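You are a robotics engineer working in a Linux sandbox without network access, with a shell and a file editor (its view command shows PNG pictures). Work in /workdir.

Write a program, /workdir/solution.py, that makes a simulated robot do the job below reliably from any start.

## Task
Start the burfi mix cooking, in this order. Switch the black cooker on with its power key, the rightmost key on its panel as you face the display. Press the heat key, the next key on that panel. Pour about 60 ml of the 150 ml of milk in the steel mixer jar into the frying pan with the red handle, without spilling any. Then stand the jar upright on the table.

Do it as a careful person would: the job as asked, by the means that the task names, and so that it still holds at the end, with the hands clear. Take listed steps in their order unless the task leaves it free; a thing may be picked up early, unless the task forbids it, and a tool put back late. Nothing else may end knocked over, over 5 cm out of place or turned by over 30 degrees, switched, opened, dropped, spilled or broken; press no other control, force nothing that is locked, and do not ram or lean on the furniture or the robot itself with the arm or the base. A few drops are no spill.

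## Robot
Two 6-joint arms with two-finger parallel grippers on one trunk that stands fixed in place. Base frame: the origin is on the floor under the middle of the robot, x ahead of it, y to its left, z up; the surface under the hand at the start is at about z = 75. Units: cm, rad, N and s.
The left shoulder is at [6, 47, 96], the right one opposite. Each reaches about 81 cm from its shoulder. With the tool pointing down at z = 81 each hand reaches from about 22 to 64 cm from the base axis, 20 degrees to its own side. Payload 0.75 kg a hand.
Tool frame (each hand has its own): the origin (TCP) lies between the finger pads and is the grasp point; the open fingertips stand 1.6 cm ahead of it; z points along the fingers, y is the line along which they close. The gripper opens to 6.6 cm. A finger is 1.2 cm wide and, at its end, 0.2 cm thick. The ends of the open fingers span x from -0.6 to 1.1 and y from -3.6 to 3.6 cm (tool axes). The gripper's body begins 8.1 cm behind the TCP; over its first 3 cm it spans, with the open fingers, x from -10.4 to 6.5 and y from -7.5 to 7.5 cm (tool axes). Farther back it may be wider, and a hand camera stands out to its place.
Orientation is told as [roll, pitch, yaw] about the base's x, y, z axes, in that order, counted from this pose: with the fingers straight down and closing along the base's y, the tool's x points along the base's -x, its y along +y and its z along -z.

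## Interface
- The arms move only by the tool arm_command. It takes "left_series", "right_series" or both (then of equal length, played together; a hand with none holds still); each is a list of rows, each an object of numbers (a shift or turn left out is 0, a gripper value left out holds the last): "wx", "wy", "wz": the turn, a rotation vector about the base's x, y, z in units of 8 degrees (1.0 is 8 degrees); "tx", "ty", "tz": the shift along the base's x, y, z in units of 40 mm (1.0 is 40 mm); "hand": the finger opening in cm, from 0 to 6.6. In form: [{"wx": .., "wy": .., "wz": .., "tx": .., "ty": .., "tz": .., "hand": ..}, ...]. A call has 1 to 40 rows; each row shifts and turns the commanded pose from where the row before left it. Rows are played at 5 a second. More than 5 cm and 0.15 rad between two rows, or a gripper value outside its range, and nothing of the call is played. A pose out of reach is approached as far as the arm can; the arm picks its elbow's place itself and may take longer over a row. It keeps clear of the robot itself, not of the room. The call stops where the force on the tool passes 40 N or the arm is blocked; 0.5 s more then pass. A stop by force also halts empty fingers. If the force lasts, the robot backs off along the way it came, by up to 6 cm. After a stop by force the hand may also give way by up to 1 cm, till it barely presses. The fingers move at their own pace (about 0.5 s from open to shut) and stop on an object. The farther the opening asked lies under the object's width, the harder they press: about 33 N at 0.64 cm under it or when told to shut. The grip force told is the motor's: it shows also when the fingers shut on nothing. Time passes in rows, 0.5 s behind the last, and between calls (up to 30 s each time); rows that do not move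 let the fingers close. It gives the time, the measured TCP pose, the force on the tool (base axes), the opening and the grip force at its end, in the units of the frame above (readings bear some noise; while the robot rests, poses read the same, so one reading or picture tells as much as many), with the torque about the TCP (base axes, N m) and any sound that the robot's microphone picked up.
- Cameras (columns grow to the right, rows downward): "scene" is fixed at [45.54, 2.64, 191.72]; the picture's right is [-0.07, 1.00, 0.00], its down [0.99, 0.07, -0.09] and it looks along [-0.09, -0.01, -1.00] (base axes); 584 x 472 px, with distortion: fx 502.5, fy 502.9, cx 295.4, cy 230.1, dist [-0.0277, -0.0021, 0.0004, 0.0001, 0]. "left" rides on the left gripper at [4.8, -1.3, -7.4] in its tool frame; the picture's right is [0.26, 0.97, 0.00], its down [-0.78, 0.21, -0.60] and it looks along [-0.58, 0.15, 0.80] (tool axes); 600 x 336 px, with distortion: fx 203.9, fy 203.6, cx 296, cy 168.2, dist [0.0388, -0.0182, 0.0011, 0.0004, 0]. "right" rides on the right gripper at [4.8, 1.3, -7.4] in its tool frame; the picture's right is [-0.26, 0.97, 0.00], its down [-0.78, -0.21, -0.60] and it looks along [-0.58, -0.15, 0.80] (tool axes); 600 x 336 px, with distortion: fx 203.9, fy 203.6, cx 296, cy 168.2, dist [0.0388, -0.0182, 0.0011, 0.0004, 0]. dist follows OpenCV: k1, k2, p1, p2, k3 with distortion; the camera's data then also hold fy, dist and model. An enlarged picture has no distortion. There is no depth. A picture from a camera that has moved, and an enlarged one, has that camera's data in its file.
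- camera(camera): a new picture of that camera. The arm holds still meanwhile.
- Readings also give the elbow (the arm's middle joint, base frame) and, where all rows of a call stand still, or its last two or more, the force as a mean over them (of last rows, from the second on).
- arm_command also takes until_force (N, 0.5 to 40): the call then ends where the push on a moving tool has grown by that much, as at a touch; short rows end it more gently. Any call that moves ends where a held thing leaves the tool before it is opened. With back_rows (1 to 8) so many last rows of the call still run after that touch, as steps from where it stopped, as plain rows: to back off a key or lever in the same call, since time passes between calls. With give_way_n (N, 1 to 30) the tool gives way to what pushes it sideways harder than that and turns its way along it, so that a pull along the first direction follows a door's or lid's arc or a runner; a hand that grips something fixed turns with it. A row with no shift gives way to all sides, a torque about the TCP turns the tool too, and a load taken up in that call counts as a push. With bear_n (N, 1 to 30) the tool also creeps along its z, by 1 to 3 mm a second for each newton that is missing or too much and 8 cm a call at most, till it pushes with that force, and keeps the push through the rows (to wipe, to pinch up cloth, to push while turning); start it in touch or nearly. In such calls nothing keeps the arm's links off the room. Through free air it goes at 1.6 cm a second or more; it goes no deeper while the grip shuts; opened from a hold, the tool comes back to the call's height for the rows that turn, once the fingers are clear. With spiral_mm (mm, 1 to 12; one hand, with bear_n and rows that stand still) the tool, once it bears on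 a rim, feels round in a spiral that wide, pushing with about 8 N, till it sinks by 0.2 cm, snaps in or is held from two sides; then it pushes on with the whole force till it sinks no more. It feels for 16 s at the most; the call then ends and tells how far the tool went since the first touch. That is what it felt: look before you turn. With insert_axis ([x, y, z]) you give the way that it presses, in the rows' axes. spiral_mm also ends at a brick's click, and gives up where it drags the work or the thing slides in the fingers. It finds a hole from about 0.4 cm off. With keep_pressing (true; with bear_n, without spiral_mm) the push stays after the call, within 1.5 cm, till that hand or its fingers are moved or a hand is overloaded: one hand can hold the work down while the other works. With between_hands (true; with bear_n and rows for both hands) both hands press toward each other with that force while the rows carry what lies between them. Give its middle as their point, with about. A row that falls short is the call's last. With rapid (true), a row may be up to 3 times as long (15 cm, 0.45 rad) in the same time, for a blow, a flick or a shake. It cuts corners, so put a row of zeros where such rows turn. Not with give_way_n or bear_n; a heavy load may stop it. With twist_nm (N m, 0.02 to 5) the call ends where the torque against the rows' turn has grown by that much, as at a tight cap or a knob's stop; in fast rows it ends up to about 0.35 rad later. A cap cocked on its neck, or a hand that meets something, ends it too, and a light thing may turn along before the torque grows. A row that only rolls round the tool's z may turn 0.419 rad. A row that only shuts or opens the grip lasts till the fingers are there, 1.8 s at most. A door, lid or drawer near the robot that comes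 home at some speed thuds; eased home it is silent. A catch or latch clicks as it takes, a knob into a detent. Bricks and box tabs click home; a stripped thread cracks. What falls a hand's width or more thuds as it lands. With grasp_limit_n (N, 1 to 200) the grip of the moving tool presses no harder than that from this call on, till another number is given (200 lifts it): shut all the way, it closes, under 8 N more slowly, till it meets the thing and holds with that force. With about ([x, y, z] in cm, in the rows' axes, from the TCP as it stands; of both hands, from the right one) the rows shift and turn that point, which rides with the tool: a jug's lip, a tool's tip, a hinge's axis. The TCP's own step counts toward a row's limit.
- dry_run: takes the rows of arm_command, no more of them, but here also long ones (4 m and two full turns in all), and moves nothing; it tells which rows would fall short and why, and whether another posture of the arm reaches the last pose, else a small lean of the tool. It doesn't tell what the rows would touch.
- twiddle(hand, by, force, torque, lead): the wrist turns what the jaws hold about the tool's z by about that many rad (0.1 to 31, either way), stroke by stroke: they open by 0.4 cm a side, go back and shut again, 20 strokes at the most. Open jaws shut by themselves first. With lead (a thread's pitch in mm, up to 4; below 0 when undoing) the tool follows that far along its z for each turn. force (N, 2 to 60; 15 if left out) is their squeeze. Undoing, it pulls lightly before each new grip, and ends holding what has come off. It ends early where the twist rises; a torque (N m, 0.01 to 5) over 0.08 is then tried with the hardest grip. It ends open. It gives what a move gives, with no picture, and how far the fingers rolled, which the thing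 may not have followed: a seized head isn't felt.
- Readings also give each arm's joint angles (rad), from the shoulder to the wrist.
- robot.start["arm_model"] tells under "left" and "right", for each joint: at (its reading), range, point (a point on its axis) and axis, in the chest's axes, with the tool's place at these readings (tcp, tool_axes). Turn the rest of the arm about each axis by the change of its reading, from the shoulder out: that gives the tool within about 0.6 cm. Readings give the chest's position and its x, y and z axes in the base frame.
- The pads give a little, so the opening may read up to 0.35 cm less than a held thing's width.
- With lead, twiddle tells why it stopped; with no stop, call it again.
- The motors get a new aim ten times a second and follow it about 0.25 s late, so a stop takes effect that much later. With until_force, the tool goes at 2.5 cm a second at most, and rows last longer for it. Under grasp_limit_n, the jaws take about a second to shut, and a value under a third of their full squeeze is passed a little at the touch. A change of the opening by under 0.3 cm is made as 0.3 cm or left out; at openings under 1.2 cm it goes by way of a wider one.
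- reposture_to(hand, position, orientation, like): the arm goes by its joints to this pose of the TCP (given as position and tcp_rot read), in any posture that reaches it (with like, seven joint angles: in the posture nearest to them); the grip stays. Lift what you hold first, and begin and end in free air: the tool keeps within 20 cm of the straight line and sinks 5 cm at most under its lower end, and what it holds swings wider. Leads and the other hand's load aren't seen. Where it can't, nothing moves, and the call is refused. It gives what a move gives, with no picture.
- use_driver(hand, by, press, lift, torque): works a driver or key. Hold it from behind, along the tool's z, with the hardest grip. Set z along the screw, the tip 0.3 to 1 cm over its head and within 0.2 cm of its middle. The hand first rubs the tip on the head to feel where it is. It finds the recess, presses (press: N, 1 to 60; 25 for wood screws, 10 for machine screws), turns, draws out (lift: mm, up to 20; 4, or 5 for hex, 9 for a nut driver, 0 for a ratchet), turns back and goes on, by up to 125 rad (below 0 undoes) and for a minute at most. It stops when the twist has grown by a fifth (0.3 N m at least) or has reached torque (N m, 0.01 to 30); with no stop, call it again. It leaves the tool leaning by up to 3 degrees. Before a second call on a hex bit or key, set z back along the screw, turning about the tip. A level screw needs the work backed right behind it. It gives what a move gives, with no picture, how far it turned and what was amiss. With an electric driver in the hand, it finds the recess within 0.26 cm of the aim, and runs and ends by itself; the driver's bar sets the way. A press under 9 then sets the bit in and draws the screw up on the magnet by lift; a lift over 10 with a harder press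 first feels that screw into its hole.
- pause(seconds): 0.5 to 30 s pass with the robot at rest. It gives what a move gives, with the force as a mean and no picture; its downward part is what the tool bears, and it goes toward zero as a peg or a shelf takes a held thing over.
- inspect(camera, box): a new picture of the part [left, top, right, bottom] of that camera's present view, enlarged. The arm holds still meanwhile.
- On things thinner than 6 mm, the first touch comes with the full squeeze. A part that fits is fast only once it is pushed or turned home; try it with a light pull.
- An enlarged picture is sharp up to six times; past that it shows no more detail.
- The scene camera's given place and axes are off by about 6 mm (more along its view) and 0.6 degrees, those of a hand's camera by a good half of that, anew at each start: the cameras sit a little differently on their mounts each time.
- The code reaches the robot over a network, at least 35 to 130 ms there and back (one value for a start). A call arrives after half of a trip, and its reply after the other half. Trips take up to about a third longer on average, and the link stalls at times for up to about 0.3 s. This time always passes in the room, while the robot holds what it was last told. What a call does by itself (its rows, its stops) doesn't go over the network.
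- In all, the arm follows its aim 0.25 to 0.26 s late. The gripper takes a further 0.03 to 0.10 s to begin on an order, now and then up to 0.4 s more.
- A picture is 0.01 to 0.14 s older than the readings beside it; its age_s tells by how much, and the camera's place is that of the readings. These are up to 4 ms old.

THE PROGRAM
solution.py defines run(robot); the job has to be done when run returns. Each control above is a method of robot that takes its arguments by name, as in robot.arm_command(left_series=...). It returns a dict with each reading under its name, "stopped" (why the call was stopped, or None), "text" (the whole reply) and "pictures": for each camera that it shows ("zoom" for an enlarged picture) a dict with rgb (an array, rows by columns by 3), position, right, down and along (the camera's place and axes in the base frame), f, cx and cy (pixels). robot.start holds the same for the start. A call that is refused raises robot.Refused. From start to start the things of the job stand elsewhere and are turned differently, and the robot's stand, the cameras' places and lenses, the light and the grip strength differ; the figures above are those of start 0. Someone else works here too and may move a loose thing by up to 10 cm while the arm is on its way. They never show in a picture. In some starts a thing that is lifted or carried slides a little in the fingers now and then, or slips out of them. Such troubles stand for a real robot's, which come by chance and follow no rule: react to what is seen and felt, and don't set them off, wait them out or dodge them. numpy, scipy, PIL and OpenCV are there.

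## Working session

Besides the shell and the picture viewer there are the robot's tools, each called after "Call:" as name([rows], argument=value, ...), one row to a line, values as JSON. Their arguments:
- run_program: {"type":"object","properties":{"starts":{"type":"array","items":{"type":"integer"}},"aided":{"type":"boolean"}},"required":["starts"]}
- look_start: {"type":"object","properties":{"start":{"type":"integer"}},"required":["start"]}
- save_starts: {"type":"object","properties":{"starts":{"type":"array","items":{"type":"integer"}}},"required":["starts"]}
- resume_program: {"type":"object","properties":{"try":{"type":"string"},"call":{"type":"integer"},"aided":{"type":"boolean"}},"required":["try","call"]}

Start 0 reads:
time: 0.0
left_position: [28.48, 5.7, 109.76]
left_tcp_rot: [0.012, 0.006, 0.0]
left_force: [-0.3, -0.2, 0.7]
left_moment: [-0.03, 0.03, -0.03]
left_width: 6.59
left_grip_force: 0.0
left_joint angles: [1.072, 0.469, 0.0, 0.773, 0.0, 1.913, 1.072]
left_elbow: [14.99, 30.39, 120.11]
right_position: [34.98, -22.98, 106.52]
right_tcp_rot: [-0.01, 0.009, 0.0]
right_force: [1.0, 0.5, -1.4]
right_moment: [0.04, -0.02, 0.0]
right_width: 6.59
right_grip_force: 0.3
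right_joint angles: [0.693, 0.066, 0.0, 1.473, -0.002, 1.616, 0.693]
right_elbow: [12.09, -41.89, 125.51]
chest position: [-0.01, -0.01, 96.0]
chest axes: [[1.0, 0.0, 0.0], [0.0, 1.0, 0.0], [0.0, 0.0, 1.0]]
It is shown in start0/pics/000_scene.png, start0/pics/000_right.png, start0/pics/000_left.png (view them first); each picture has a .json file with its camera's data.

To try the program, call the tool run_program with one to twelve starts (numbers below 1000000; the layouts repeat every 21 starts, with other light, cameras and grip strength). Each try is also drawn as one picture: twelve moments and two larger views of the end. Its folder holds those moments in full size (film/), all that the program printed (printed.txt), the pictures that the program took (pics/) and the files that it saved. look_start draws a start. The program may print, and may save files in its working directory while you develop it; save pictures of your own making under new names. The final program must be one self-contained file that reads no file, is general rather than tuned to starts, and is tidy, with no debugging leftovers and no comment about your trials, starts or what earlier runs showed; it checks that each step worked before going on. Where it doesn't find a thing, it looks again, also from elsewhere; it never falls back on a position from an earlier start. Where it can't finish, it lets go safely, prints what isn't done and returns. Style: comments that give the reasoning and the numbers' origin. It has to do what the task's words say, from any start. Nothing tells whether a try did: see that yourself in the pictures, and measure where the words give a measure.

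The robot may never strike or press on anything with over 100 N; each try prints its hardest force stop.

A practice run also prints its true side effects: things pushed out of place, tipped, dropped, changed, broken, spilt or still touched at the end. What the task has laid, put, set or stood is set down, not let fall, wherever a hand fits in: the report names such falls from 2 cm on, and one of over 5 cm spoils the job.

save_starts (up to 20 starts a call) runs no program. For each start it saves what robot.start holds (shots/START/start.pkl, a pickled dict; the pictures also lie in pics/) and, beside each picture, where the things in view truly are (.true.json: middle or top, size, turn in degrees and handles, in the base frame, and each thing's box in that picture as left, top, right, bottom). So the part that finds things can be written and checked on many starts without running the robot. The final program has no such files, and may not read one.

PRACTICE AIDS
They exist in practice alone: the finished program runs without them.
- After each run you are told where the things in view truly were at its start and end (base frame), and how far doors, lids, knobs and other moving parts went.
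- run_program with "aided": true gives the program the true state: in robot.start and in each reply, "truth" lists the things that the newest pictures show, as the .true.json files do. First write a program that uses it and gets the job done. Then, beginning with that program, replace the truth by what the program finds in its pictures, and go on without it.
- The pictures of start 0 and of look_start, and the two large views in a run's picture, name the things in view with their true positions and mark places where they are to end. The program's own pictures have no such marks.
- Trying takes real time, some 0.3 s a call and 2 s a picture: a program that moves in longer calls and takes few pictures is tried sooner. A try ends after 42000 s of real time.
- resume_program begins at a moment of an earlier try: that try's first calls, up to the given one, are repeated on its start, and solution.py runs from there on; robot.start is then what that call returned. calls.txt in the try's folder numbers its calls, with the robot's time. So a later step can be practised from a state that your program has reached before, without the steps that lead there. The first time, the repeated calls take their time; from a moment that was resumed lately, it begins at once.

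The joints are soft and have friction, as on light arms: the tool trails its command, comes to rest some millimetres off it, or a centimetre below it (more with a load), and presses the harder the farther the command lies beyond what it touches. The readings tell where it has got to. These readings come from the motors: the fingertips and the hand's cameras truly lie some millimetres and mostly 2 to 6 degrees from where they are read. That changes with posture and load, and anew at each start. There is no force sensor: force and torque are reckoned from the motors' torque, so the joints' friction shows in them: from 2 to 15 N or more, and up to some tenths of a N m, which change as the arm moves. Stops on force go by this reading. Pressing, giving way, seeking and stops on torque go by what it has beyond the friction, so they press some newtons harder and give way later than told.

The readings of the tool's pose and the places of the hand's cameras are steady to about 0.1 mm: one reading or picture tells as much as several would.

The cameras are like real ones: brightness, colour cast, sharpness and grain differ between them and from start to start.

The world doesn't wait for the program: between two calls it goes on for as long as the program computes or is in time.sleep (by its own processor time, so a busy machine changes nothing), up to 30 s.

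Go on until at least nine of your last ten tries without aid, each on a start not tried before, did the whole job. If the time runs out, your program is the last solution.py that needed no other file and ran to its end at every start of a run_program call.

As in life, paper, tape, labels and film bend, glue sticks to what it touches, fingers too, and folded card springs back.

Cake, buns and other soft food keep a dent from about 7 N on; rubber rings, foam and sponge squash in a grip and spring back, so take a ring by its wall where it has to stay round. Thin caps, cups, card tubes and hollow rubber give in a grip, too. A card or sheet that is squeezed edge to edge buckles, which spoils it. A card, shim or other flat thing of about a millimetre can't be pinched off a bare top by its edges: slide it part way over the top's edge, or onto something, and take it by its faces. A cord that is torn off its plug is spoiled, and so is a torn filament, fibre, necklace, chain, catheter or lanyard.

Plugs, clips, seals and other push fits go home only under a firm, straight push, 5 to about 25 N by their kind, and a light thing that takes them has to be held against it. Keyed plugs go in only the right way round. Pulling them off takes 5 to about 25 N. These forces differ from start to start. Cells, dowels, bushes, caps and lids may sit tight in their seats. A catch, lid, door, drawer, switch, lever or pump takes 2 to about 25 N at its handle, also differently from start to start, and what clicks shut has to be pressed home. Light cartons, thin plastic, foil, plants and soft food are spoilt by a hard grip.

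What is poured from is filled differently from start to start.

```bash
cd /workdir; ls -laR . | head -50; cat start0/pics/*.json; nproc; free -g; python3 -c "import numpy, scipy, cv2, PIL; print(numpy.__version__, scipy.__version__, cv2.__version__, PIL.__version__)"; python3 --version
```

```text
.:
total 16
drwxr-xr-x  4 agent agent 4096 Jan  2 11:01 .
drwxr-xr-x 22 root  root  4096 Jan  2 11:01 ..
drwxr-xr-x  2 agent agent 4096 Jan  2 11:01 pics
drwxr-xr-x  3 agent agent 4096 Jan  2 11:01 start0

./pics:
total 8
drwxr-xr-x 2 agent agent 4096 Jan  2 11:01 .
drwxr-xr-x 4 agent agent 4096 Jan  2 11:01 ..

./start0:
total 12
drwxr-xr-x 3 agent agent 4096 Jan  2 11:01 .
drwxr-xr-x 4 agent agent 4096 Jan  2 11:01 ..
drwxr-xr-x 2 agent agent 4096 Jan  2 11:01 pics

./start0/pics:
total 992
drwxr-xr-x 2 agent agent   4096 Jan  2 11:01 .
drwxr-xr-x 3 agent agent   4096 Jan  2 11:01 ..
-rw-r--r-- 1 agent agent    270 Jan  1  1970 000_left.json
-rw-r--r-- 1 agent agent 290342 Jan  1  1970 000_left.png
-rw-r--r-- 1 agent agent    277 Jan  1  1970 000_right.json
-rw-r--r-- 1 agent agent 299841 Jan  1  1970 000_right.png
-rw-r--r-- 1 agent agent    274 Jan  1  1970 000_scene.json
-rw-r--r-- 1 agent agent 401223 Jan  1  1970 000_scene.png
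{"position": [23.7, 4.3, 117.26], "right": [-0.2551, 0.9669, 0.0121], "down": [0.7786, 0.198, 0.5955], "along": [0.5734, 0.1613, -0.8032], "f": 203.9, "cx": 296.0, "cy": 168.2, "fy": 203.6, "dist": [0.0388, -0.0182, 0.0011, 0.0004, 0], "model": "radial", "age_s": 0.035}{"position": [30.11, -21.66, 113.84], "right": [0.2567, 0.9664, -0.0117], "down": [0.7804, -0.2001, 0.5924], "along": [0.5702, -0.1612, -0.8055], "f": 203.9, "cx": 296.0, "cy": 168.2, "fy": 203.6, "dist": [0.0388, -0.0182, 0.0011, 0.0004, 0], "model": "radial", "age_s": 0.017}{"position": [45.54, 2.64, 191.72], "right": [-0.0691, 0.9976, 0.0], "down": [0.9938, 0.0688, -0.0876], "along": [-0.0874, -0.0061, -0.9962], "f": 502.5, "cx": 295.4, "cy": 230.1, "fy": 502.9, "dist": [-0.0277, -0.0021, 0.0004, 0.0001, 0], "model": "radial", "age_s": 0.031}2
               total        used        free      shared  buff/cache   available
Mem:               3           0           3           0           0           3
Swap:              0           0           0
2.3.5 1.16.1 4.12.0 12.3.0
Python 3.13.15
```

View /workdir/start0/pics/000_scene.png

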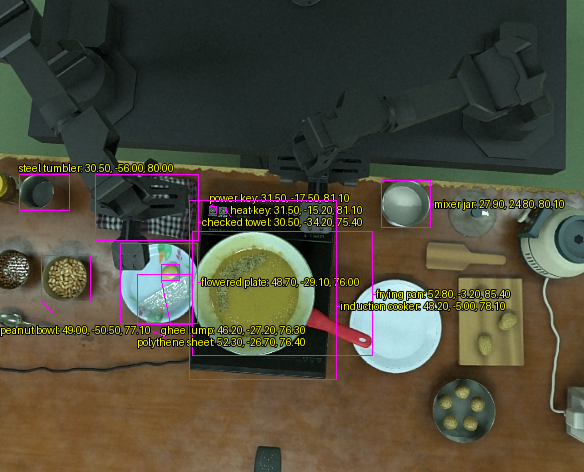

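View /workdir/start0/pics/000_right.png

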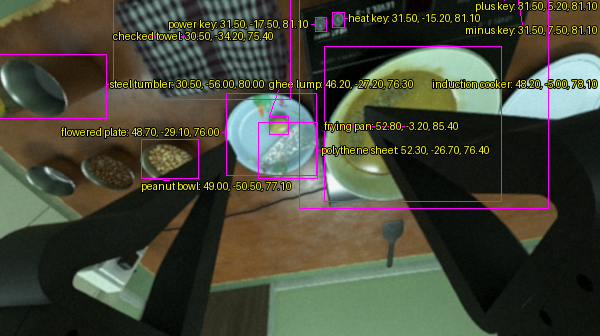

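View /workdir/start0/pics/000_left.png

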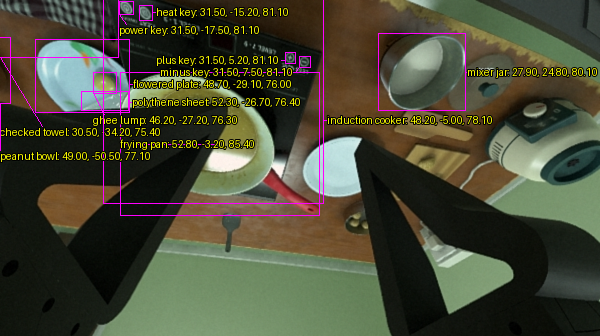

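Call:
save_starts(starts=[0,1,2,3,4,5,6,7,8,9,10,11,12,13,14,15,16,17,18,19])

```text
shots/0: start.pkl, pics/000_scene.true.json, pics/000_right.true.json, pics/000_left.true.json
shots/1: start.pkl, pics/000_scene.true.json, pics/000_right.true.json, pics/000_left.true.json
shots/2: start.pkl, pics/000_scene.true.json, pics/000_right.true.json, pics/000_left.true.json
shots/3: start.pkl, pics/000_scene.true.json, pics/000_right.true.json, pics/000_left.true.json
shots/4: start.pkl, pics/000_scene.true.json, pics/000_right.true.json, pics/000_left.true.json
shots/5: start.pkl, pics/000_scene.true.json, pics/000_right.true.json, pics/000_left.true.json
shots/6: start.pkl, pics/000_scene.true.json, pics/000_right.true.json, pics/000_left.true.json
shots/7: start.pkl, pics/000_scene.true.json, pics/000_right.true.json, pics/000_left.true.json
shots/8: start.pkl, pics/000_scene.true.json, pics/000_right.true.json, pics/000_left.true.json
shots/9: start.pkl, pics/000_scene.true.json, pics/000_right.true.json, pics/000_left.true.json
shots/10: start.pkl, pics/000_scene.true.json, pics/000_right.true.json, pics/000_left.true.json
shots/11: start.pkl, pics/000_scene.true.json, pics/000_right.true.json, pics/000_left.true.json
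shots/12: start.pkl, pics/000_scene.true.json, pics/000_right.true.json, pics/000_left.true.json
shots/13: start.pkl, pics/000_scene.true.json, pics/000_right.true.json, pics/000_left.true.json
shots/14: start.pkl, pics/000_scene.true.json, pics/000_right.true.json, pics/000_left.true.json
shots/15: start.pkl, pics/000_scene.true.json, pics/000_right.true.json, pics/000_left.true.json
shots/16: start.pkl, pics/000_scene.true.json, pics/000_right.true.json, pics/000_left.true.json
shots/17: start.pkl, pics/000_scene.true.json, pics/000_right.true.json, pics/000_left.true.json
shots/18: start.pkl, pics/000_scene.true.json, pics/000_right.true.json, pics/000_left.true.json
shots/19: start.pkl, pics/000_scene.true.json, pics/000_right.true.json, pics/000_left.true.json
```

```bash
cd /workdir; ls -la shots/0 shots/0/pics; python3 -c "
import pickle, pprint, numpy as np
s=pickle.load(open('shots/0/start.pkl','rb'))
for k,v in s.items():
    if k=='pictures':
        for c,p in v.items():
            print(c, {kk:(vv.shape if kk=='rgb' else vv) for kk,vv in p.items()})
    else:
        print(k, ':', v)
"; cat shots/0/pics/000_scene.true.json
```

```text
shots/0:
total 2008
drwxr-xr-x  3 agent agent    4096 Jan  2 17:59 .
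drwxr-xr-x 22 agent agent    4096 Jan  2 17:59 ..
drwxr-xr-x  2 agent agent    4096 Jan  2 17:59 pics
-rw-r--r--  1 agent agent 2041455 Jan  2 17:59 start.pkl

shots/0/pics:
total 1008
drwxr-xr-x 2 agent agent   4096 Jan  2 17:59 .
drwxr-xr-x 3 agent agent   4096 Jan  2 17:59 ..
-rw-r--r-- 1 agent agent    270 Jan  1  1970 000_left.json
-rw-r--r-- 1 agent agent 290639 Jan  1  1970 000_left.png
-rw-r--r-- 1 agent agent   2622 Jan  1  1970 000_left.true.json
-rw-r--r-- 1 agent agent    277 Jan  1  1970 000_right.json
-rw-r--r-- 1 agent agent 296782 Jan  1  1970 000_right.png
-rw-r--r-- 1 agent agent   2635 Jan  1  1970 000_right.true.json
-rw-r--r-- 1 agent agent    274 Jan  1  1970 000_scene.json
-rw-r--r-- 1 agent agent 408826 Jan  1  1970 000_scene.png
-rw-r--r-- 1 agent agent   2610 Jan  1  1970 000_scene.true.json
stopped : None
text : time: 0.0
left_position: [28.48, 5.7, 109.76]
left_tcp_rot: [0.012, 0.006, 0.0]
left_force: [-0.3, -0.2, 0.7]
left_moment: [-0.03, 0.03, -0.03]
left_width: 6.59
left_grip_force: 0.0
left_joint angles: [1.072, 0.469, 0.0, 0.773, 0.0, 1.913, 1.072]
left_elbow: [14.99, 30.39, 120.11]
right_position: [34.98, -22.98, 106.52]
right_tcp_rot: [-0.01, 0.009, 0.0]
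right_force: [1.0, 0.5, -1.4]
right_moment: [0.04, -0.02, 0.0]
right_width: 6.59
right_grip_force: 0.3
right_joint angles: [0.693, 0.066, 0.0, 1.473, -0.002, 1.616, 0.693]
right_elbow: [12.09, -41.89, 125.51]
chest position: [-0.01, -0.01, 96.0]
chest axes: [[1.0, 0.0, 0.0], [0.0, 1.0, 0.0], [0.0, 0.0, 1.0]]
time : 0.0
left_position : [28.48, 5.7, 109.76]
left_tcp_rot : [0.012, 0.006, 0.0]
left_force : [-0.3, -0.2, 0.7]
left_moment : [-0.03, 0.03, -0.03]
left_width : 6.59
left_grip_force : 0.0
left_joint angles : [1.072, 0.469, 0.0, 0.773, 0.0, 1.913, 1.072]
left_elbow : [14.99, 30.39, 120.11]
right_position : [34.98, -22.98, 106.52]
right_tcp_rot : [-0.01, 0.009, 0.0]
right_force : [1.0, 0.5, -1.4]
right_moment : [0.04, -0.02, 0.0]
right_width : 6.59
right_grip_force : 0.3
right_joint angles : [0.693, 0.066, 0.0, 1.473, -0.002, 1.616, 0.693]
right_elbow : [12.09, -41.89, 125.51]
chest position : [-0.01, -0.01, 96.0]
chest axes : [[1.0, 0.0, 0.0], [0.0, 1.0, 0.0], [0.0, 0.0, 1.0]]
scene {'position': array([ 45.54,   2.64, 191.72]), 'right': array([-0.0691,  0.9976,  0.    ]), 'down': array([ 0.9938,  0.0688, -0.0876]), 'along': array([-0.0874, -0.0061, -0.9962]), 'f': 502.5, 'cx': 295.4, 'cy': 230.1, 'fy': 502.9, 'dist': array([-0.0277, -0.0021,  0.0004,  0.0001,  0.    ]), 'model': 'radial', 'age_s': 0.031, 'rgb': (472, 584, 3)}
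right {'position': array([ 30.11, -21.66, 113.84]), 'right': array([ 0.2567,  0.9664, -0.0117]), 'down': array([ 0.7804, -0.2001,  0.5924]), 'along': array([ 0.5702, -0.1612, -0.8055]), 'f': 203.9, 'cx': 296.0, 'cy': 168.2, 'fy': 203.6, 'dist': array([ 0.0388, -0.0182,  0.0011,  0.0004,  0.    ]), 'model': 'radial', 'age_s': 0.017, 'rgb': (336, 600, 3)}
left {'position': array([ 23.7 ,   4.3 , 117.26]), 'right': array([-0.2551,  0.9669,  0.0121]), 'down': array([0.7786, 0.198 , 0.5955]), 'along': array([ 0.5734,  0.1613, -0.8032]), 'f': 203.9, 'cx': 296.0, 'cy': 168.2, 'fy': 203.6, 'dist': array([ 0.0388, -0.0182,  0.0011,  0.0004,  0.    ]), 'model': 'radial', 'age_s': 0.035, 'rgb': (336, 600, 3)}
arm_model : {'left': {'at': [1.07216, 0.46949, 0.0, 0.77266, 0.00052, 1.91271, 1.07076], 'range': [[-3.05433, 3.05433], [-1.81514, 1.22173], [0.0, 0.0], [0.03491, 3.10669], [-3.05433, 3.05433], [-1.8326, 2.19911], [-3.05433, 3.05433]], 'point': [[6.0, 47.0, -4.8], [6.0, 47.0, 0.0], [6.0, 47.0, 0.0], [15.03, 30.42, 24.06], [24.09, 13.79, 30.51], [28.61, 5.48, 33.74], [28.54, 5.6, 23.27]], 'axis': [[0.0, 0.0, -1.0], [0.8782, 0.4783, 0.0], [0.0, 0.0, 0.0], [0.8782, 0.4783, 0.0], [-0.4527, 0.8312, -0.3227], [0.8783, 0.4781, -0.0005], [0.0068, -0.0115, 0.9999]], 'slides': [False, False, False, False, False, False, False], 'tcp': [28.48, 5.71, 13.77], 'tool_axes': [[-1.0, 0.0006, 0.006], [0.0007, 0.9999, 0.0115], [-0.006, 0.0115, -0.9999]]}, 'right': {'at': [0.69255, 0.06632, 0.0, 1.47288, -0.00105, 1.6167, 0.6922], 'range': [[-3.05433, 3.05433], [-1.81514, 1.22173], [0.0, 0.0], [0.03491, 3.10669], [-3.05433, 3.05433], [-1.8326, 2.19911], [-3.05433, 3.05433]], 'point': [[6.0, -47.0, -4.81], [6.0, -47.0, 0.0], [6.0, -47.0, 0.0], [12.1, -41.94, 29.54], [27.49, -29.17, 30.17], [35.18,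 -22.79, 30.49], [35.07, -22.9, 20.01]], 'axis': [[0.0, 0.0, 1.0], [-0.6385, 0.7696, 0.0], [0.0, 0.0, 0.0], [-0.6385, 0.7696, 0.0], [0.7692, 0.6382, 0.0316], [-0.6385, 0.7696, -0.0011], [-0.0103, -0.0099, -0.9999]], 'slides': [False, False, False, False, False, False, False], 'tcp': [34.98, -22.99, 10.52], 'tool_axes': [[-1.0, 0.0005, 0.0095], [0.0004, 1.0, -0.0099], [-0.0095, -0.0099, -0.9999]]}}
{"time_s": 0.0, "things": [{"name": "power key", "centre": [31.5, -17.5, 81.1], "handles": [[31.5, -17.5, 81.2]], "moves": "slides", "axis": [0.0, 0.0, -1.0], "now": -0.0, "shut_open": [0.0, 0.0], "box": [209, 206, 216, 213]}, {"name": "heat key", "centre": [31.5, -15.2, 81.1], "handles": [[31.5, -15.2, 81.2]], "moves": "slides", "axis": [0.0, 0.0, -1.0], "now": -0.0, "shut_open": [0.0, 0.0], "box": [219, 207, 226, 213]}, {"name": "mixer jar", "centre": [27.9, 24.8, 80.1], "size": [10.1, 10.1, 10.2], "yaw": 78.0, "tilt": 0, "foot_top_z": [75.0, 85.2], "box": [381, 180, 430, 227]}, {"name": "frying pan", "centre": [52.8, -3.2, 85.4], "size": [36.1, 26.7, 8.3], "yaw": 41.0, "tilt": 0, "foot_top_z": [81.2, 89.5], "handles": [[55.8, 12.7, 88.2]], "box": [192, 231, 372, 355]}, {"name": "plus key", "centre": [31.5, 5.2, 81.1], "handles": [[31.5, 5.2, 81.2]], "moves": "slides", "axis": [0.0, 0.0, -1.0], "now": -0.0, "shut_open": [0.0, 0.0]}, {"name": "minus key", "centre": [31.5, 7.5, 81.1], "handles": [[31.5, 7.5, 81.2]], "moves": "slides", "axis": [0.0, 0.0, -1.0], "now": -0.0, "shut_open": [0.0, 0.0]}, {"name": "ghee lump", "centre": [46.2, -27.2, 76.3], "corners": [[44.4, -27.2, 75.9], [46.5, -29.2, 75.9], [47.9, -27.2, 76.6], [45.7, -25.3, 76.6]], "top_z": 77.2, "box": [161, 264, 179, 280]}, {"name": "checked towel", "centre": [30.5, -34.2, 75.4], "corners": [[24.4, -45.9, 75.7],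 [36.9, -45.6, 75.6], [38.4, -23.9, 75.7], [24.5, -22.8, 75.1]], "top_z": 76.8, "own_corners": [[36.2, -44.8, 75.1], [35.9, -22.4, 75.1], [24.0, -24.0, 76.3], [24.4, -45.9, 75.7]], "lies_open": 0.34, "box": [95, 174, 198, 240]}, {"name": "flowered plate", "centre": [48.7, -29.1, 76.0], "size": [18.3, 18.3, 2.1], "yaw": 90.0, "tilt": 0, "foot_top_z": [75.0, 77.1], "box": [120, 243, 197, 323]}, {"name": "polythene sheet", "centre": [52.3, -26.7, 76.4], "corners": [[46.2, -22.5, 76.8], [53.7, -34.0, 76.9], [58.5, -30.9, 77.1], [51.3, -19.4, 77.6]], "top_z": 79.7, "own_corners": [[58.5, -30.9, 77.1], [51.3, -19.4, 77.6], [51.4, -20.7, 77.7], [56.8, -30.8, 79.7]], "lies_open": 0.44, "box": [137, 274, 192, 324]}, {"name": "induction cooker", "centre": [48.2, -5.0, 78.1], "size": [30.0, 37.6, 6.2], "yaw": 90.0, "tilt": 0, "foot_top_z": [75.0, 81.2], "box": [189, 200, 336, 379]}, {"name": "steel tumbler", "centre": [30.5, -56.0, 80.0], "size": [7.6, 7.4, 10.0], "yaw": 90.0, "tilt": 0, "foot_top_z": [75.0, 85.0], "box": [19, 174, 69, 210]}, {"name": "peanut bowl", "centre": [49.0, -50.5, 77.1], "size": [10.4, 10.4, 4.2], "yaw": 90.0, "tilt": 0, "foot_top_z": [75.0, 79.2], "box": [41, 255, 90, 301]}]}
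```

Call:
save_starts(starts=[20,21,22,23,24,25,26,27,28,29,30,31,32,33,34,35,36,37,38,39])

```text
shots/20: start.pkl, pics/000_scene.true.json, pics/000_right.true.json, pics/000_left.true.json
shots/21: start.pkl, pics/000_scene.true.json, pics/000_right.true.json, pics/000_left.true.json
shots/22: start.pkl, pics/000_scene.true.json, pics/000_right.true.json, pics/000_left.true.json
shots/23: start.pkl, pics/000_scene.true.json, pics/000_right.true.json, pics/000_left.true.json
shots/24: start.pkl, pics/000_scene.true.json, pics/000_right.true.json, pics/000_left.true.json
shots/25: start.pkl, pics/000_scene.true.json, pics/000_right.true.json, pics/000_left.true.json
shots/26: start.pkl, pics/000_scene.true.json, pics/000_right.true.json, pics/000_left.true.json
shots/27: start.pkl, pics/000_scene.true.json, pics/000_right.true.json, pics/000_left.true.json
shots/28: start.pkl, pics/000_scene.true.json, pics/000_right.true.json, pics/000_left.true.json
shots/29: start.pkl, pics/000_scene.true.json, pics/000_right.true.json, pics/000_left.true.json
shots/30: start.pkl, pics/000_scene.true.json, pics/000_right.true.json, pics/000_left.true.json
shots/31: start.pkl, pics/000_scene.true.json, pics/000_right.true.json, pics/000_left.true.json
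shots/32: start.pkl, pics/000_scene.true.json, pics/000_right.true.json, pics/000_left.true.json
shots/33: start.pkl, pics/000_scene.true.json, pics/000_right.true.json, pics/000_left.true.json
shots/34: start.pkl, pics/000_scene.true.json, pics/000_right.true.json, pics/000_left.true.json
shots/35: start.pkl, pics/000_scene.true.json, pics/000_right.true.json, pics/000_left.true.json
shots/36: start.pkl, pics/000_scene.true.json, pics/000_right.true.json, pics/000_left.true.json
shots/37: start.pkl, pics/000_scene.true.json, pics/000_right.true.json, pics/000_left.true.json
shots/38: start.pkl, pics/000_scene.true.json, pics/000_right.true.json, pics/000_left.true.json
shots/39: start.pkl, pics/000_scene.true.json, pics/000_right.true.json, pics/000_left.true.json
```

```bash
cd /workdir; mkdir -p dev view; cat > dev/summ.py <<'E'
import json,pickle,numpy as np
for s in range(40):
    T={}
    for c in ['scene','left','right']:
        for t in json.load(open(f'shots/{s}/pics/000_{c}.true.json'))['things']: T[t['name']]=t
    st=pickle.load(open(f'shots/{s}/start.pkl','rb'))
    g=lambda n,k='centre': T.get(n,{}).get(k)
    print(s,'pow',g('power key'),'heat',g('heat key'),'jar',g('mixer jar'),g('mixer jar','size'),g('mixer jar','yaw'),'pan',g('frying pan'),g('frying pan','yaw'),g('frying pan','handles'),'ck',g('induction cooker'),g('induction cooker','yaw'),g('induction cooker','size'))
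    print('     ',st['left_position'],st['right_position'],st['chest position'],st['pictures']['scene']['position'], st['pictures']['scene']['f'], g('mixer jar','foot_top_z'))
E
python3 dev/summ.py
python3 - <<'E'
import cv2,numpy as np
for k in range(3):
    ims=[cv2.imread(f'/workdir/shots/{s}/pics/000_scene.png') for s in range(k*9,k*9+9)]
    for i,im in enumerate(ims): cv2.putText(im,str(k*9+i),(5,20),0,0.7,(0,255,255),2)
    cv2.imwrite(f'/workdir/view/sheet{k}.png',np.vstack([np.hstack(ims[i*3:i*3+3]) for i in range(3)]))
E
```

```text
0 pow [31.5, -17.5, 81.1] heat [31.5, -15.2, 81.1] jar [27.9, 24.8, 80.1] [10.1, 10.1, 10.2] 78.0 pan [52.8, -3.2, 85.4] 41.0 [[55.8, 12.7, 88.2]] ck [48.2, -5.0, 78.1] 90.0 [30.0, 37.6, 6.2]
      [28.48, 5.7, 109.76] [34.98, -22.98, 106.52] [-0.01, -0.01, 96.0] [ 45.54   2.64 191.72] 502.5 [75.0, 85.2]
1 pow [31.4, -12.5, 81.1] heat [31.4, -10.2, 81.1] jar [24.8, 26.7, 80.1] [10.1, 10.1, 10.2] 72.0 pan [44.5, -1.3, 85.4] -72.0 [[57.9, -10.2, 88.2]] ck [48.2, 0.0, 78.1] 90.0 [30.0, 37.6, 6.2]
      [31.43, 16.44, 106.59] [27.87, -8.19, 106.46] [-0.01, -0.02, 95.99] [ 40.02  17.49 187.13] 529.8 [75.0, 85.2]
2 pow [36.5, -7.5, 81.1] heat [36.5, -5.2, 81.1] jar [30.9, 37.8, 80.1] [10.1, 10.1, 10.2] 114.0 pan [52.0, 5.1, 85.4] -63.0 [[66.7, -1.8, 88.2]] ck [53.2, 5.0, 78.1] 90.0 [30.0, 37.6, 6.2]
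      [28.11, 21.66, 114.98] [28.28, -6.53, 106.42] [-0.0, 0.01, 96.0] [ 61.57  33.27 186.34] 532.4 [75.0, 85.2]
3 pow [31.5, -12.5, 81.1] heat [31.5, -10.2, 81.1] jar [33.3, 27.3, 80.1] [10.1, 10.1, 10.2] 105.0 pan [52.8, 0.6, 85.4] 26.0 [[59.8, 15.1, 88.2]] ck [48.2, 0.0, 78.1] 90.0 [30.0, 37.6, 6.2]
      [31.68, 15.98, 106.55] [27.21, -10.07, 106.49] [0.0, 0.01, 96.01] [ 55.24  38.35 182.67] 609.9 [75.0, 85.2]
4 pow [31.5, -12.5, 81.1] heat [31.5, -10.2, 81.1] jar [29.4, 26.2, 80.1] [10.1, 10.1, 10.2] -26.0 pan [46.5, -0.7, 85.4] -64.0 [[61.0, -7.8, 88.2]] ck [48.2, 0.0, 78.1] 90.0 [30.0, 37.6, 6.2]
      [26.76, 11.17, 106.52] [27.05, -10.55, 106.52] [-0.01, -0.01, 96.0] [ 34.41  30.02 184.5 ] 616.3 [75.0, 85.2]
5 pow [31.5, -12.5, 81.1] heat [31.5, -10.2, 81.1] jar [24.9, 26.8, 80.1] [10.1, 10.1, 10.2] 10.0 pan [51.5, 1.5, 85.4] -48.0 [[67.5, -1.2, 88.2]] ck [48.2, 0.0, 78.1] 90.0 [30.0, 37.6, 6.2]
      [30.77, 17.61, 106.56] [28.05, -7.22, 106.49] [0.0, 0.01, 96.0] [ 53.37  25.86 224.11] 623.3 [75.0, 85.2]
6 pow [31.5, -7.5, 81.1] heat [31.5, -5.2, 81.1] jar [29.4, 28.2, 80.1] [10.1, 10.1, 10.2] -8.0 pan [54.1, 0.9, 85.4] -12.0 [[68.5, 8.1, 88.2]] ck [48.2, 5.0, 78.1] 90.0 [30.0, 37.6, 6.2]
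      [32.17, 14.84, 106.55] [27.33, -9.87, 106.46] [-0.01, 0.0, 96.01] [ 71.97  15.26 182.95] 547.9 [75.0, 85.2]
7 pow [36.4, -12.5, 81.1] heat [36.4, -10.2, 81.1] jar [33.8, 27.4, 80.1] [10.1, 10.1, 10.2] 13.0 pan [47.7, -2.1, 85.4] -97.0 [[56.2, -15.9, 88.2]] ck [53.2, 0.0, 78.1] 90.0 [30.0, 37.6, 6.2]
      [26.62, 11.55, 106.51] [26.82, -11.04, 106.58] [0.02, -0.01, 96.02] [ 28.36   6.63 184.83] 486.8 [75.0, 85.2]
8 pow [36.5, -12.5, 81.1] heat [36.5, -10.2, 81.1] jar [41.1, 26.2, 80.1] [10.1, 10.1, 10.2] 35.0 pan [54.6, -1.9, 85.4] -111.0 [[59.4, -17.3, 88.2]] ck [53.2, 0.0, 78.1] 90.0 [30.0, 37.6, 6.2]
      [26.35, 12.13, 108.63] [27.71, -8.59, 106.5] [-0.01, -0.01, 95.99] [ 58.87  33.86 181.96] 569.0 [75.0, 85.2]
9 pow [31.4, -7.5, 81.1] heat [31.4, -5.2, 81.1] jar [26.5, 38.1, 80.1] [10.1, 10.1, 10.2] -37.0 pan [41.1, 7.3, 85.4] -105.0 [[47.5, -7.6, 88.2]] ck [48.2, 5.0, 78.1] 90.0 [30.0, 37.6, 6.2]
      [30.67, 28.56, 111.87] [28.92, -2.4, 106.42] [-0.01, 0.0, 96.02] [ -2.28  10.79 180.44] 620.1 [75.0, 85.2]
10 pow [31.5, -7.5, 81.1] heat [31.5, -5.2, 81.1] jar [28.6, 38.3, 80.1] [10.1, 10.1, 10.2] 92.0 pan [47.6, 10.6, 85.4] 174.0 [[34.0, 1.9, 88.2]] ck [48.2, 5.0, 78.1] 90.0 [30.0, 37.6, 6.2]
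      [31.88, 27.18, 112.67] [28.53, -5.34, 106.47] [-0.01, 0.0, 95.99] [ 59.46  38.51 178.77] 590.1 [75.0, 85.2]
11 pow [31.5, -17.5, 81.1] heat [31.5, -15.2, 81.1] jar [27.9, 18.5, 80.1] [10.1, 10.1, 10.2] 127.0 pan [53.1, -1.5, 85.4] -87.0 [[63.8, -13.6, 88.2]] ck [48.2, -5.0, 78.1] 90.0 [30.0, 37.6, 6.2]
      [27.35, 9.91, 106.57] [26.95, -10.78, 106.58] [-0.01, 0.01, 96.01] [ 68.98  -0.37 179.  ] 509.6 [75.0, 85.2]
12 pow [36.5, -7.5, 81.1] heat [36.5, -5.2, 81.1] jar [30.5, 38.1, 80.1] [10.1, 10.1, 10.2] -105.0 pan [53.4, 10.2, 85.4] 7.0 [[64.7, 21.8, 88.2]] ck [53.2, 5.0, 78.1] 90.0 [30.0, 37.6, 6.2]
      [31.89, 27.03, 112.95] [28.35, -6.16, 106.49] [0.0, 0.0, 96.0] [ 30.49  35.81 183.1 ] 544.8 [75.0, 85.2]
13 pow [31.5, -12.5, 81.1] heat [31.5, -10.2, 81.1] jar [26.9, 25.6, 80.1] [10.1, 10.1, 10.2] 86.0 pan [54.2, 1.5, 85.4] -116.0 [[57.8, -14.2, 88.2]] ck [48.2, 0.0, 78.1] 90.0 [30.0, 37.6, 6.2]
      [32.28, 14.73, 106.58] [26.55, -11.74, 106.53] [0.0, 0.0, 96.0] [ 27.43  43.01 219.38] 623.3 [75.0, 85.2]
14 pow [31.5, -12.5, 81.1] heat [31.5, -10.2, 81.1] jar [26.6, 23.7, 80.1] [10.1, 10.1, 10.2] 17.0 pan [56.0, 6.2, 85.4] 1.0 [[68.5, 16.4, 88.2]] ck [48.2, 0.0, 78.1] 90.0 [30.0, 37.6, 6.2]
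      [26.8, 11.13, 106.55] [27.72, -8.63, 106.54] [0.0, -0.01, 96.0] [ 56.45  -4.95 182.86] 366.0 [75.0, 85.2]
15 pow [31.5, -7.5, 81.1] heat [31.5, -5.2, 81.1] jar [26.0, 36.3, 80.1] [10.1, 10.1, 10.2] -156.0 pan [49.7, 8.1, 85.4] -25.0 [[65.4, 11.9, 88.2]] ck [48.2, 5.0, 78.1] 90.0 [30.0, 37.6, 6.2]
      [37.89, 28.38, 106.56] [28.6, -4.63, 106.42] [0.01, 0.0, 96.0] [ 43.76  45.07 184.69] 545.2 [75.0, 85.2]
16 pow [31.5, -7.5, 81.1] heat [31.5, -5.2, 81.1] jar [25.3, 31.5, 80.1] [10.1, 10.1, 10.2] 108.0 pan [56.0, 3.1, 85.4] -87.0 [[66.6, -9.1, 88.2]] ck [48.2, 5.0, 78.1] 90.0 [30.0, 37.6, 6.2]
      [28.64, 20.95, 111.4] [27.95, -7.68, 106.52] [-0.0, -0.01, 95.98] [ 56.9   12.17 187.59] 535.7 [75.0, 85.2]
17 pow [31.5, -17.5, 81.1] heat [31.5, -15.2, 81.1] jar [33.7, 18.6, 80.1] [10.1, 10.1, 10.2] -28.0 pan [42.2, -5.4, 85.4] -68.0 [[56.2, -13.4, 88.2]] ck [48.2, -5.0, 78.1] 90.0 [30.0, 37.6, 6.2]
      [28.07, 7.26, 106.5] [29.94, -19.02, 113.49] [-0.0, 0.01, 96.01] [ 51.63  17.43 180.59] 623.3 [75.0, 85.2]
18 pow [31.5, -12.5, 81.1] heat [31.5, -10.2, 81.1] jar [26.1, 22.9, 80.1] [10.1, 10.1, 10.2] -107.0 pan [54.6, 2.4, 85.4] -11.0 [[69.1, 9.7, 88.2]] ck [48.2, 0.0, 78.1] 90.0 [30.0, 37.6, 6.2]
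      [27.04, 10.6, 108.92] [26.87, -11.01, 109.57] [-0.01, -0.0, 95.99] [ 60.29 -19.34 182.15] 421.5 [75.0, 85.2]
19 pow [31.5, -12.5, 81.1] heat [31.5, -10.2, 81.1] jar [24.4, 34.9, 80.1] [10.1, 10.1, 10.2] -95.0 pan [45.9, -2.5, 85.4] -152.0 [[39.4, -17.3, 88.2]] ck [48.2, 0.0, 78.1] 90.0 [30.0, 37.6, 6.2]
      [27.05, 10.61, 110.9] [28.0, -7.51, 106.47] [-0.01, -0.01, 96.0] [ 33.48  22.97 227.16] 623.3 [75.0, 85.2]
20 pow [36.5, -12.5, 81.1] heat [36.5, -10.2, 81.1] jar [32.2, 24.6, 80.1] [10.1, 10.1, 10.2] 150.0 pan [59.6, 6.1, 85.4] -4.0 [[72.9, 15.3, 88.2]] ck [53.2, 0.0, 78.1] 90.0 [30.0, 37.6, 6.2]
      [35.69, 21.92, 106.56] [28.13, -7.0, 106.42] [0.01, 0.0, 96.0] [ 34.94 -14.32 182.49] 525.1 [75.0, 85.2]
21 pow [31.5, -17.5, 81.1] heat [31.5, -15.2, 81.1] jar [27.9, 24.8, 80.1] [10.1, 10.1, 10.2] 78.0 pan [52.8, -3.2, 85.4] 41.0 [[55.8, 12.7, 88.2]] ck [48.2, -5.0, 78.1] 90.0 [30.0, 37.6, 6.2]
      [27.13, 10.48, 111.28] [30.7, -17.76, 108.6] [-0.02, -0.01, 96.0] [ 71.02  18.08 221.89] 623.3 [75.0, 85.2]
22 pow [31.5, -12.5, 81.1] heat [31.5, -10.2, 81.1] jar [24.8, 26.7, 80.1] [10.1, 10.1, 10.2] 72.0 pan [44.5, -1.2, 85.4] -72.0 [[57.9, -10.2, 88.2]] ck [48.2, 0.0, 78.1] 90.0 [30.0, 37.6, 6.2]
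      [32.03, 15.2, 106.55] [27.68, -8.83, 106.46] [-0.01, -0.01, 96.0] [ 58.31  25.74 181.62] 542.2 [75.0, 85.2]
23 pow [36.4, -7.5, 81.1] heat [36.4, -5.2, 81.1] jar [30.9, 37.8, 80.1] [10.1, 10.1, 10.2] 114.0 pan [52.0, 5.1, 85.4] -63.0 [[66.7, -1.8, 88.2]] ck [53.2, 5.0, 78.1] 90.0 [30.0, 37.6, 6.2]
      [30.37, 18.3, 110.47] [28.61, -4.79, 106.43] [-0.01, 0.02, 96.01] [ 38.88  34.47 188.92] 565.7 [75.0, 85.2]
24 pow [31.5, -12.5, 81.1] heat [31.5, -10.2, 81.1] jar [33.3, 27.3, 80.1] [10.1, 10.1, 10.2] 105.0 pan [52.8, 0.5, 85.4] 26.0 [[59.8, 15.1, 88.2]] ck [48.2, 0.0, 78.1] 90.0 [30.0, 37.6, 6.2]
      [27.71, 8.75, 109.68] [27.13, -10.34, 106.49] [-0.01, -0.01, 95.99] [ 65.47   0.96 185.22] 464.8 [75.0, 85.2]
25 pow [31.5, -12.5, 81.1] heat [31.5, -10.2, 81.1] jar [29.4, 26.2, 80.1] [10.1, 10.1, 10.2] -26.0 pan [46.5, -0.7, 85.4] -64.0 [[61.0, -7.8, 88.2]] ck [48.2, 0.0, 78.1] 90.0 [30.0, 37.6, 6.2]
      [30.52, 18.01, 106.59] [27.56, -9.1, 106.45] [-0.0, -0.01, 95.99] [ 54.77 -21.82 181.62] 408.7 [75.0, 85.2]
26 pow [31.5, -12.5, 81.1] heat [31.5, -10.2, 81.1] jar [24.9, 26.8, 80.1] [10.1, 10.1, 10.2] 10.0 pan [51.5, 1.5, 85.4] -48.0 [[67.5, -1.2, 88.2]] ck [48.2, 0.0, 78.1] 90.0 [30.0, 37.6, 6.2]
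      [30.65, 17.83, 108.84] [28.0, -7.37, 106.48] [0.02, 0.01, 95.98] [ 47.66  23.67 189.4 ] 501.3 [75.0, 85.2]
27 pow [31.5, -7.5, 81.1] heat [31.5, -5.2, 81.1] jar [29.4, 28.2, 80.1] [10.1, 10.1, 10.2] -8.0 pan [54.1, 0.9, 85.4] -12.0 [[68.5, 8.1, 88.2]] ck [48.2, 5.0, 78.1] 90.0 [30.0, 37.6, 6.2]
      [29.89, 19.05, 113.62] [27.15, -10.36, 108.99] [0.0, 0.0, 96.0] [ 76.12   0.86 218.51] 613.3 [75.0, 85.2]
28 pow [36.5, -12.5, 81.1] heat [36.5, -10.2, 81.1] jar [33.8, 27.4, 80.1] [10.1, 10.1, 10.2] 13.0 pan [47.7, -2.1, 85.4] -97.0 [[56.2, -15.8, 88.2]] ck [53.2, 0.0, 78.1] 90.0 [30.0, 37.6, 6.2]
      [31.3, 16.68, 106.52] [32.32, -14.42, 106.56] [-0.0, -0.01, 96.01] [ 46.67   4.83 184.47] 540.0 [75.0, 85.2]
29 pow [36.5, -12.5, 81.1] heat [36.5, -10.2, 81.1] jar [41.1, 26.2, 80.1] [10.1, 10.1, 10.2] 35.0 pan [54.6, -1.9, 85.4] -111.0 [[59.4, -17.3, 88.2]] ck [53.2, 0.0, 78.1] 90.0 [30.0, 37.6, 6.2]
      [26.11, 12.61, 110.8] [27.61, -9.06, 106.53] [-0.01, 0.01, 96.0] [ 72.33  19.51 181.98] 572.7 [75.0, 85.2]
30 pow [31.5, -7.5, 81.1] heat [31.5, -5.2, 81.1] jar [26.5, 38.1, 80.1] [10.1, 10.1, 10.2] -37.0 pan [41.1, 7.3, 85.4] -105.0 [[47.5, -7.6, 88.2]] ck [48.2, 5.0, 78.1] 90.0 [30.0, 37.6, 6.2]
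      [31.64, 27.51, 114.12] [28.92, -2.39, 106.45] [-0.0, 0.02, 96.01] [ 46.31  53.94 214.75] 623.3 [75.0, 85.2]
31 pow [31.5, -7.5, 81.1] heat [31.5, -5.2, 81.1] jar [28.6, 38.3, 80.1] [10.1, 10.1, 10.2] 92.0 pan [47.6, 10.6, 85.4] 174.0 [[34.0, 1.9, 88.2]] ck [48.2, 5.0, 78.1] 90.0 [30.0, 37.6, 6.2]
      [27.09, 22.92, 115.41] [28.21, -6.83, 106.48] [0.01, 0.0, 96.0] [ 49.97   7.34 184.07] 517.2 [75.0, 85.2]
32 pow [31.5, -17.5, 81.1] heat [31.5, -15.2, 81.1] jar [27.9, 18.5, 80.1] [10.1, 10.1, 10.2] 127.0 pan [53.1, -1.5, 85.4] -87.0 [[63.8, -13.6, 88.2]] ck [48.2, -5.0, 78.1] 90.0 [30.0, 37.6, 6.2]
      [27.25, 10.12, 106.6] [31.6, -16.1, 106.6] [0.01, 0.01, 95.98] [ 63.27  -5.75 180.85] 469.2 [75.0, 85.2]
33 pow [36.4, -7.5, 81.1] heat [36.4, -5.2, 81.1] jar [30.5, 38.1, 80.1] [10.1, 10.1, 10.2] -105.0 pan [53.4, 10.2, 85.4] 7.0 [[64.8, 21.8, 88.2]] ck [53.2, 5.0, 78.1] 90.0 [30.0, 37.6, 6.2]
      [32.34, 26.53, 112.58] [28.7, -4.04, 106.46] [-0.0, 0.01, 96.0] [ 54.31  40.84 180.86] 544.1 [75.0, 85.2]
34 pow [31.5, -12.5, 81.1] heat [31.5, -10.2, 81.1] jar [26.9, 25.6, 80.1] [10.1, 10.1, 10.2] 86.0 pan [54.2, 1.5, 85.4] -116.0 [[57.8, -14.2, 88.2]] ck [48.2, 0.0, 78.1] 90.0 [30.0, 37.6, 6.2]
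      [31.96, 15.43, 106.59] [26.65, -11.48, 109.63] [-0.01, 0.02, 96.01] [ 60.57  26.73 185.13] 518.3 [75.0, 85.2]
35 pow [31.5, -12.5, 81.1] heat [31.5, -10.2, 81.1] jar [26.6, 23.7, 80.1] [10.1, 10.1, 10.2] 17.0 pan [56.0, 6.2, 85.4] 1.0 [[68.5, 16.4, 88.2]] ck [48.2, 0.0, 78.1] 90.0 [30.0, 37.6, 6.2]
      [30.46, 18.2, 113.23] [26.93, -10.72, 106.61] [-0.01, -0.01, 96.01] [ 55.43  34.86 216.57] 623.3 [75.0, 85.2]
36 pow [31.5, -7.5, 81.1] heat [31.5, -5.2, 81.1] jar [26.0, 36.3, 80.1] [10.1, 10.1, 10.2] -156.0 pan [49.7, 8.1, 85.4] -25.0 [[65.4, 11.9, 88.2]] ck [48.2, 5.0, 78.1] 90.0 [30.0, 37.6, 6.2]
      [33.12, 25.66, 106.58] [28.4, -5.81, 106.48] [-0.02, 0.01, 96.0] [ 47.77  31.3  223.65] 623.3 [75.0, 85.2]
37 pow [31.5, -7.5, 81.1] heat [31.5, -5.2, 81.1] jar [25.3, 31.5, 80.1] [10.1, 10.1, 10.2] 108.0 pan [56.0, 3.1, 85.4] -87.0 [[66.6, -9.1, 88.2]] ck [48.2, 5.0, 78.1] 90.0 [30.0, 37.6, 6.2]
      [33.54, 25.14, 109.53] [28.55, -4.92, 106.48] [-0.0, 0.0, 95.99] [ 42.65 -17.22 221.73] 623.3 [75.0, 85.2]
38 pow [31.4, -17.5, 81.1] heat [31.4, -15.2, 81.1] jar [33.7, 18.6, 80.1] [10.1, 10.1, 10.2] -28.0 pan [42.2, -5.4, 85.4] -68.0 [[56.2, -13.5, 88.2]] ck [48.2, -5.0, 78.1] 90.0 [30.0, 37.6, 6.2]
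      [28.24, 6.63, 106.47] [35.16, -22.67, 106.56] [0.01, -0.01, 96.0] [ 61.06 -19.86 177.72] 463.8 [75.0, 85.2]
39 pow [31.5, -12.5, 81.1] heat [31.5, -10.2, 81.1] jar [26.1, 22.9, 80.1] [10.1, 10.1, 10.2] -107.0 pan [54.6, 2.4, 85.4] -11.0 [[69.1, 9.7, 88.2]] ck [48.2, 0.0, 78.1] 90.0 [30.0, 37.6, 6.2]
      [32.16, 14.97, 106.5] [26.73, -11.3, 106.51] [0.0, 0.01, 96.0] [ 55.78  28.82 221.13] 623.3 [75.0, 85.2]
```

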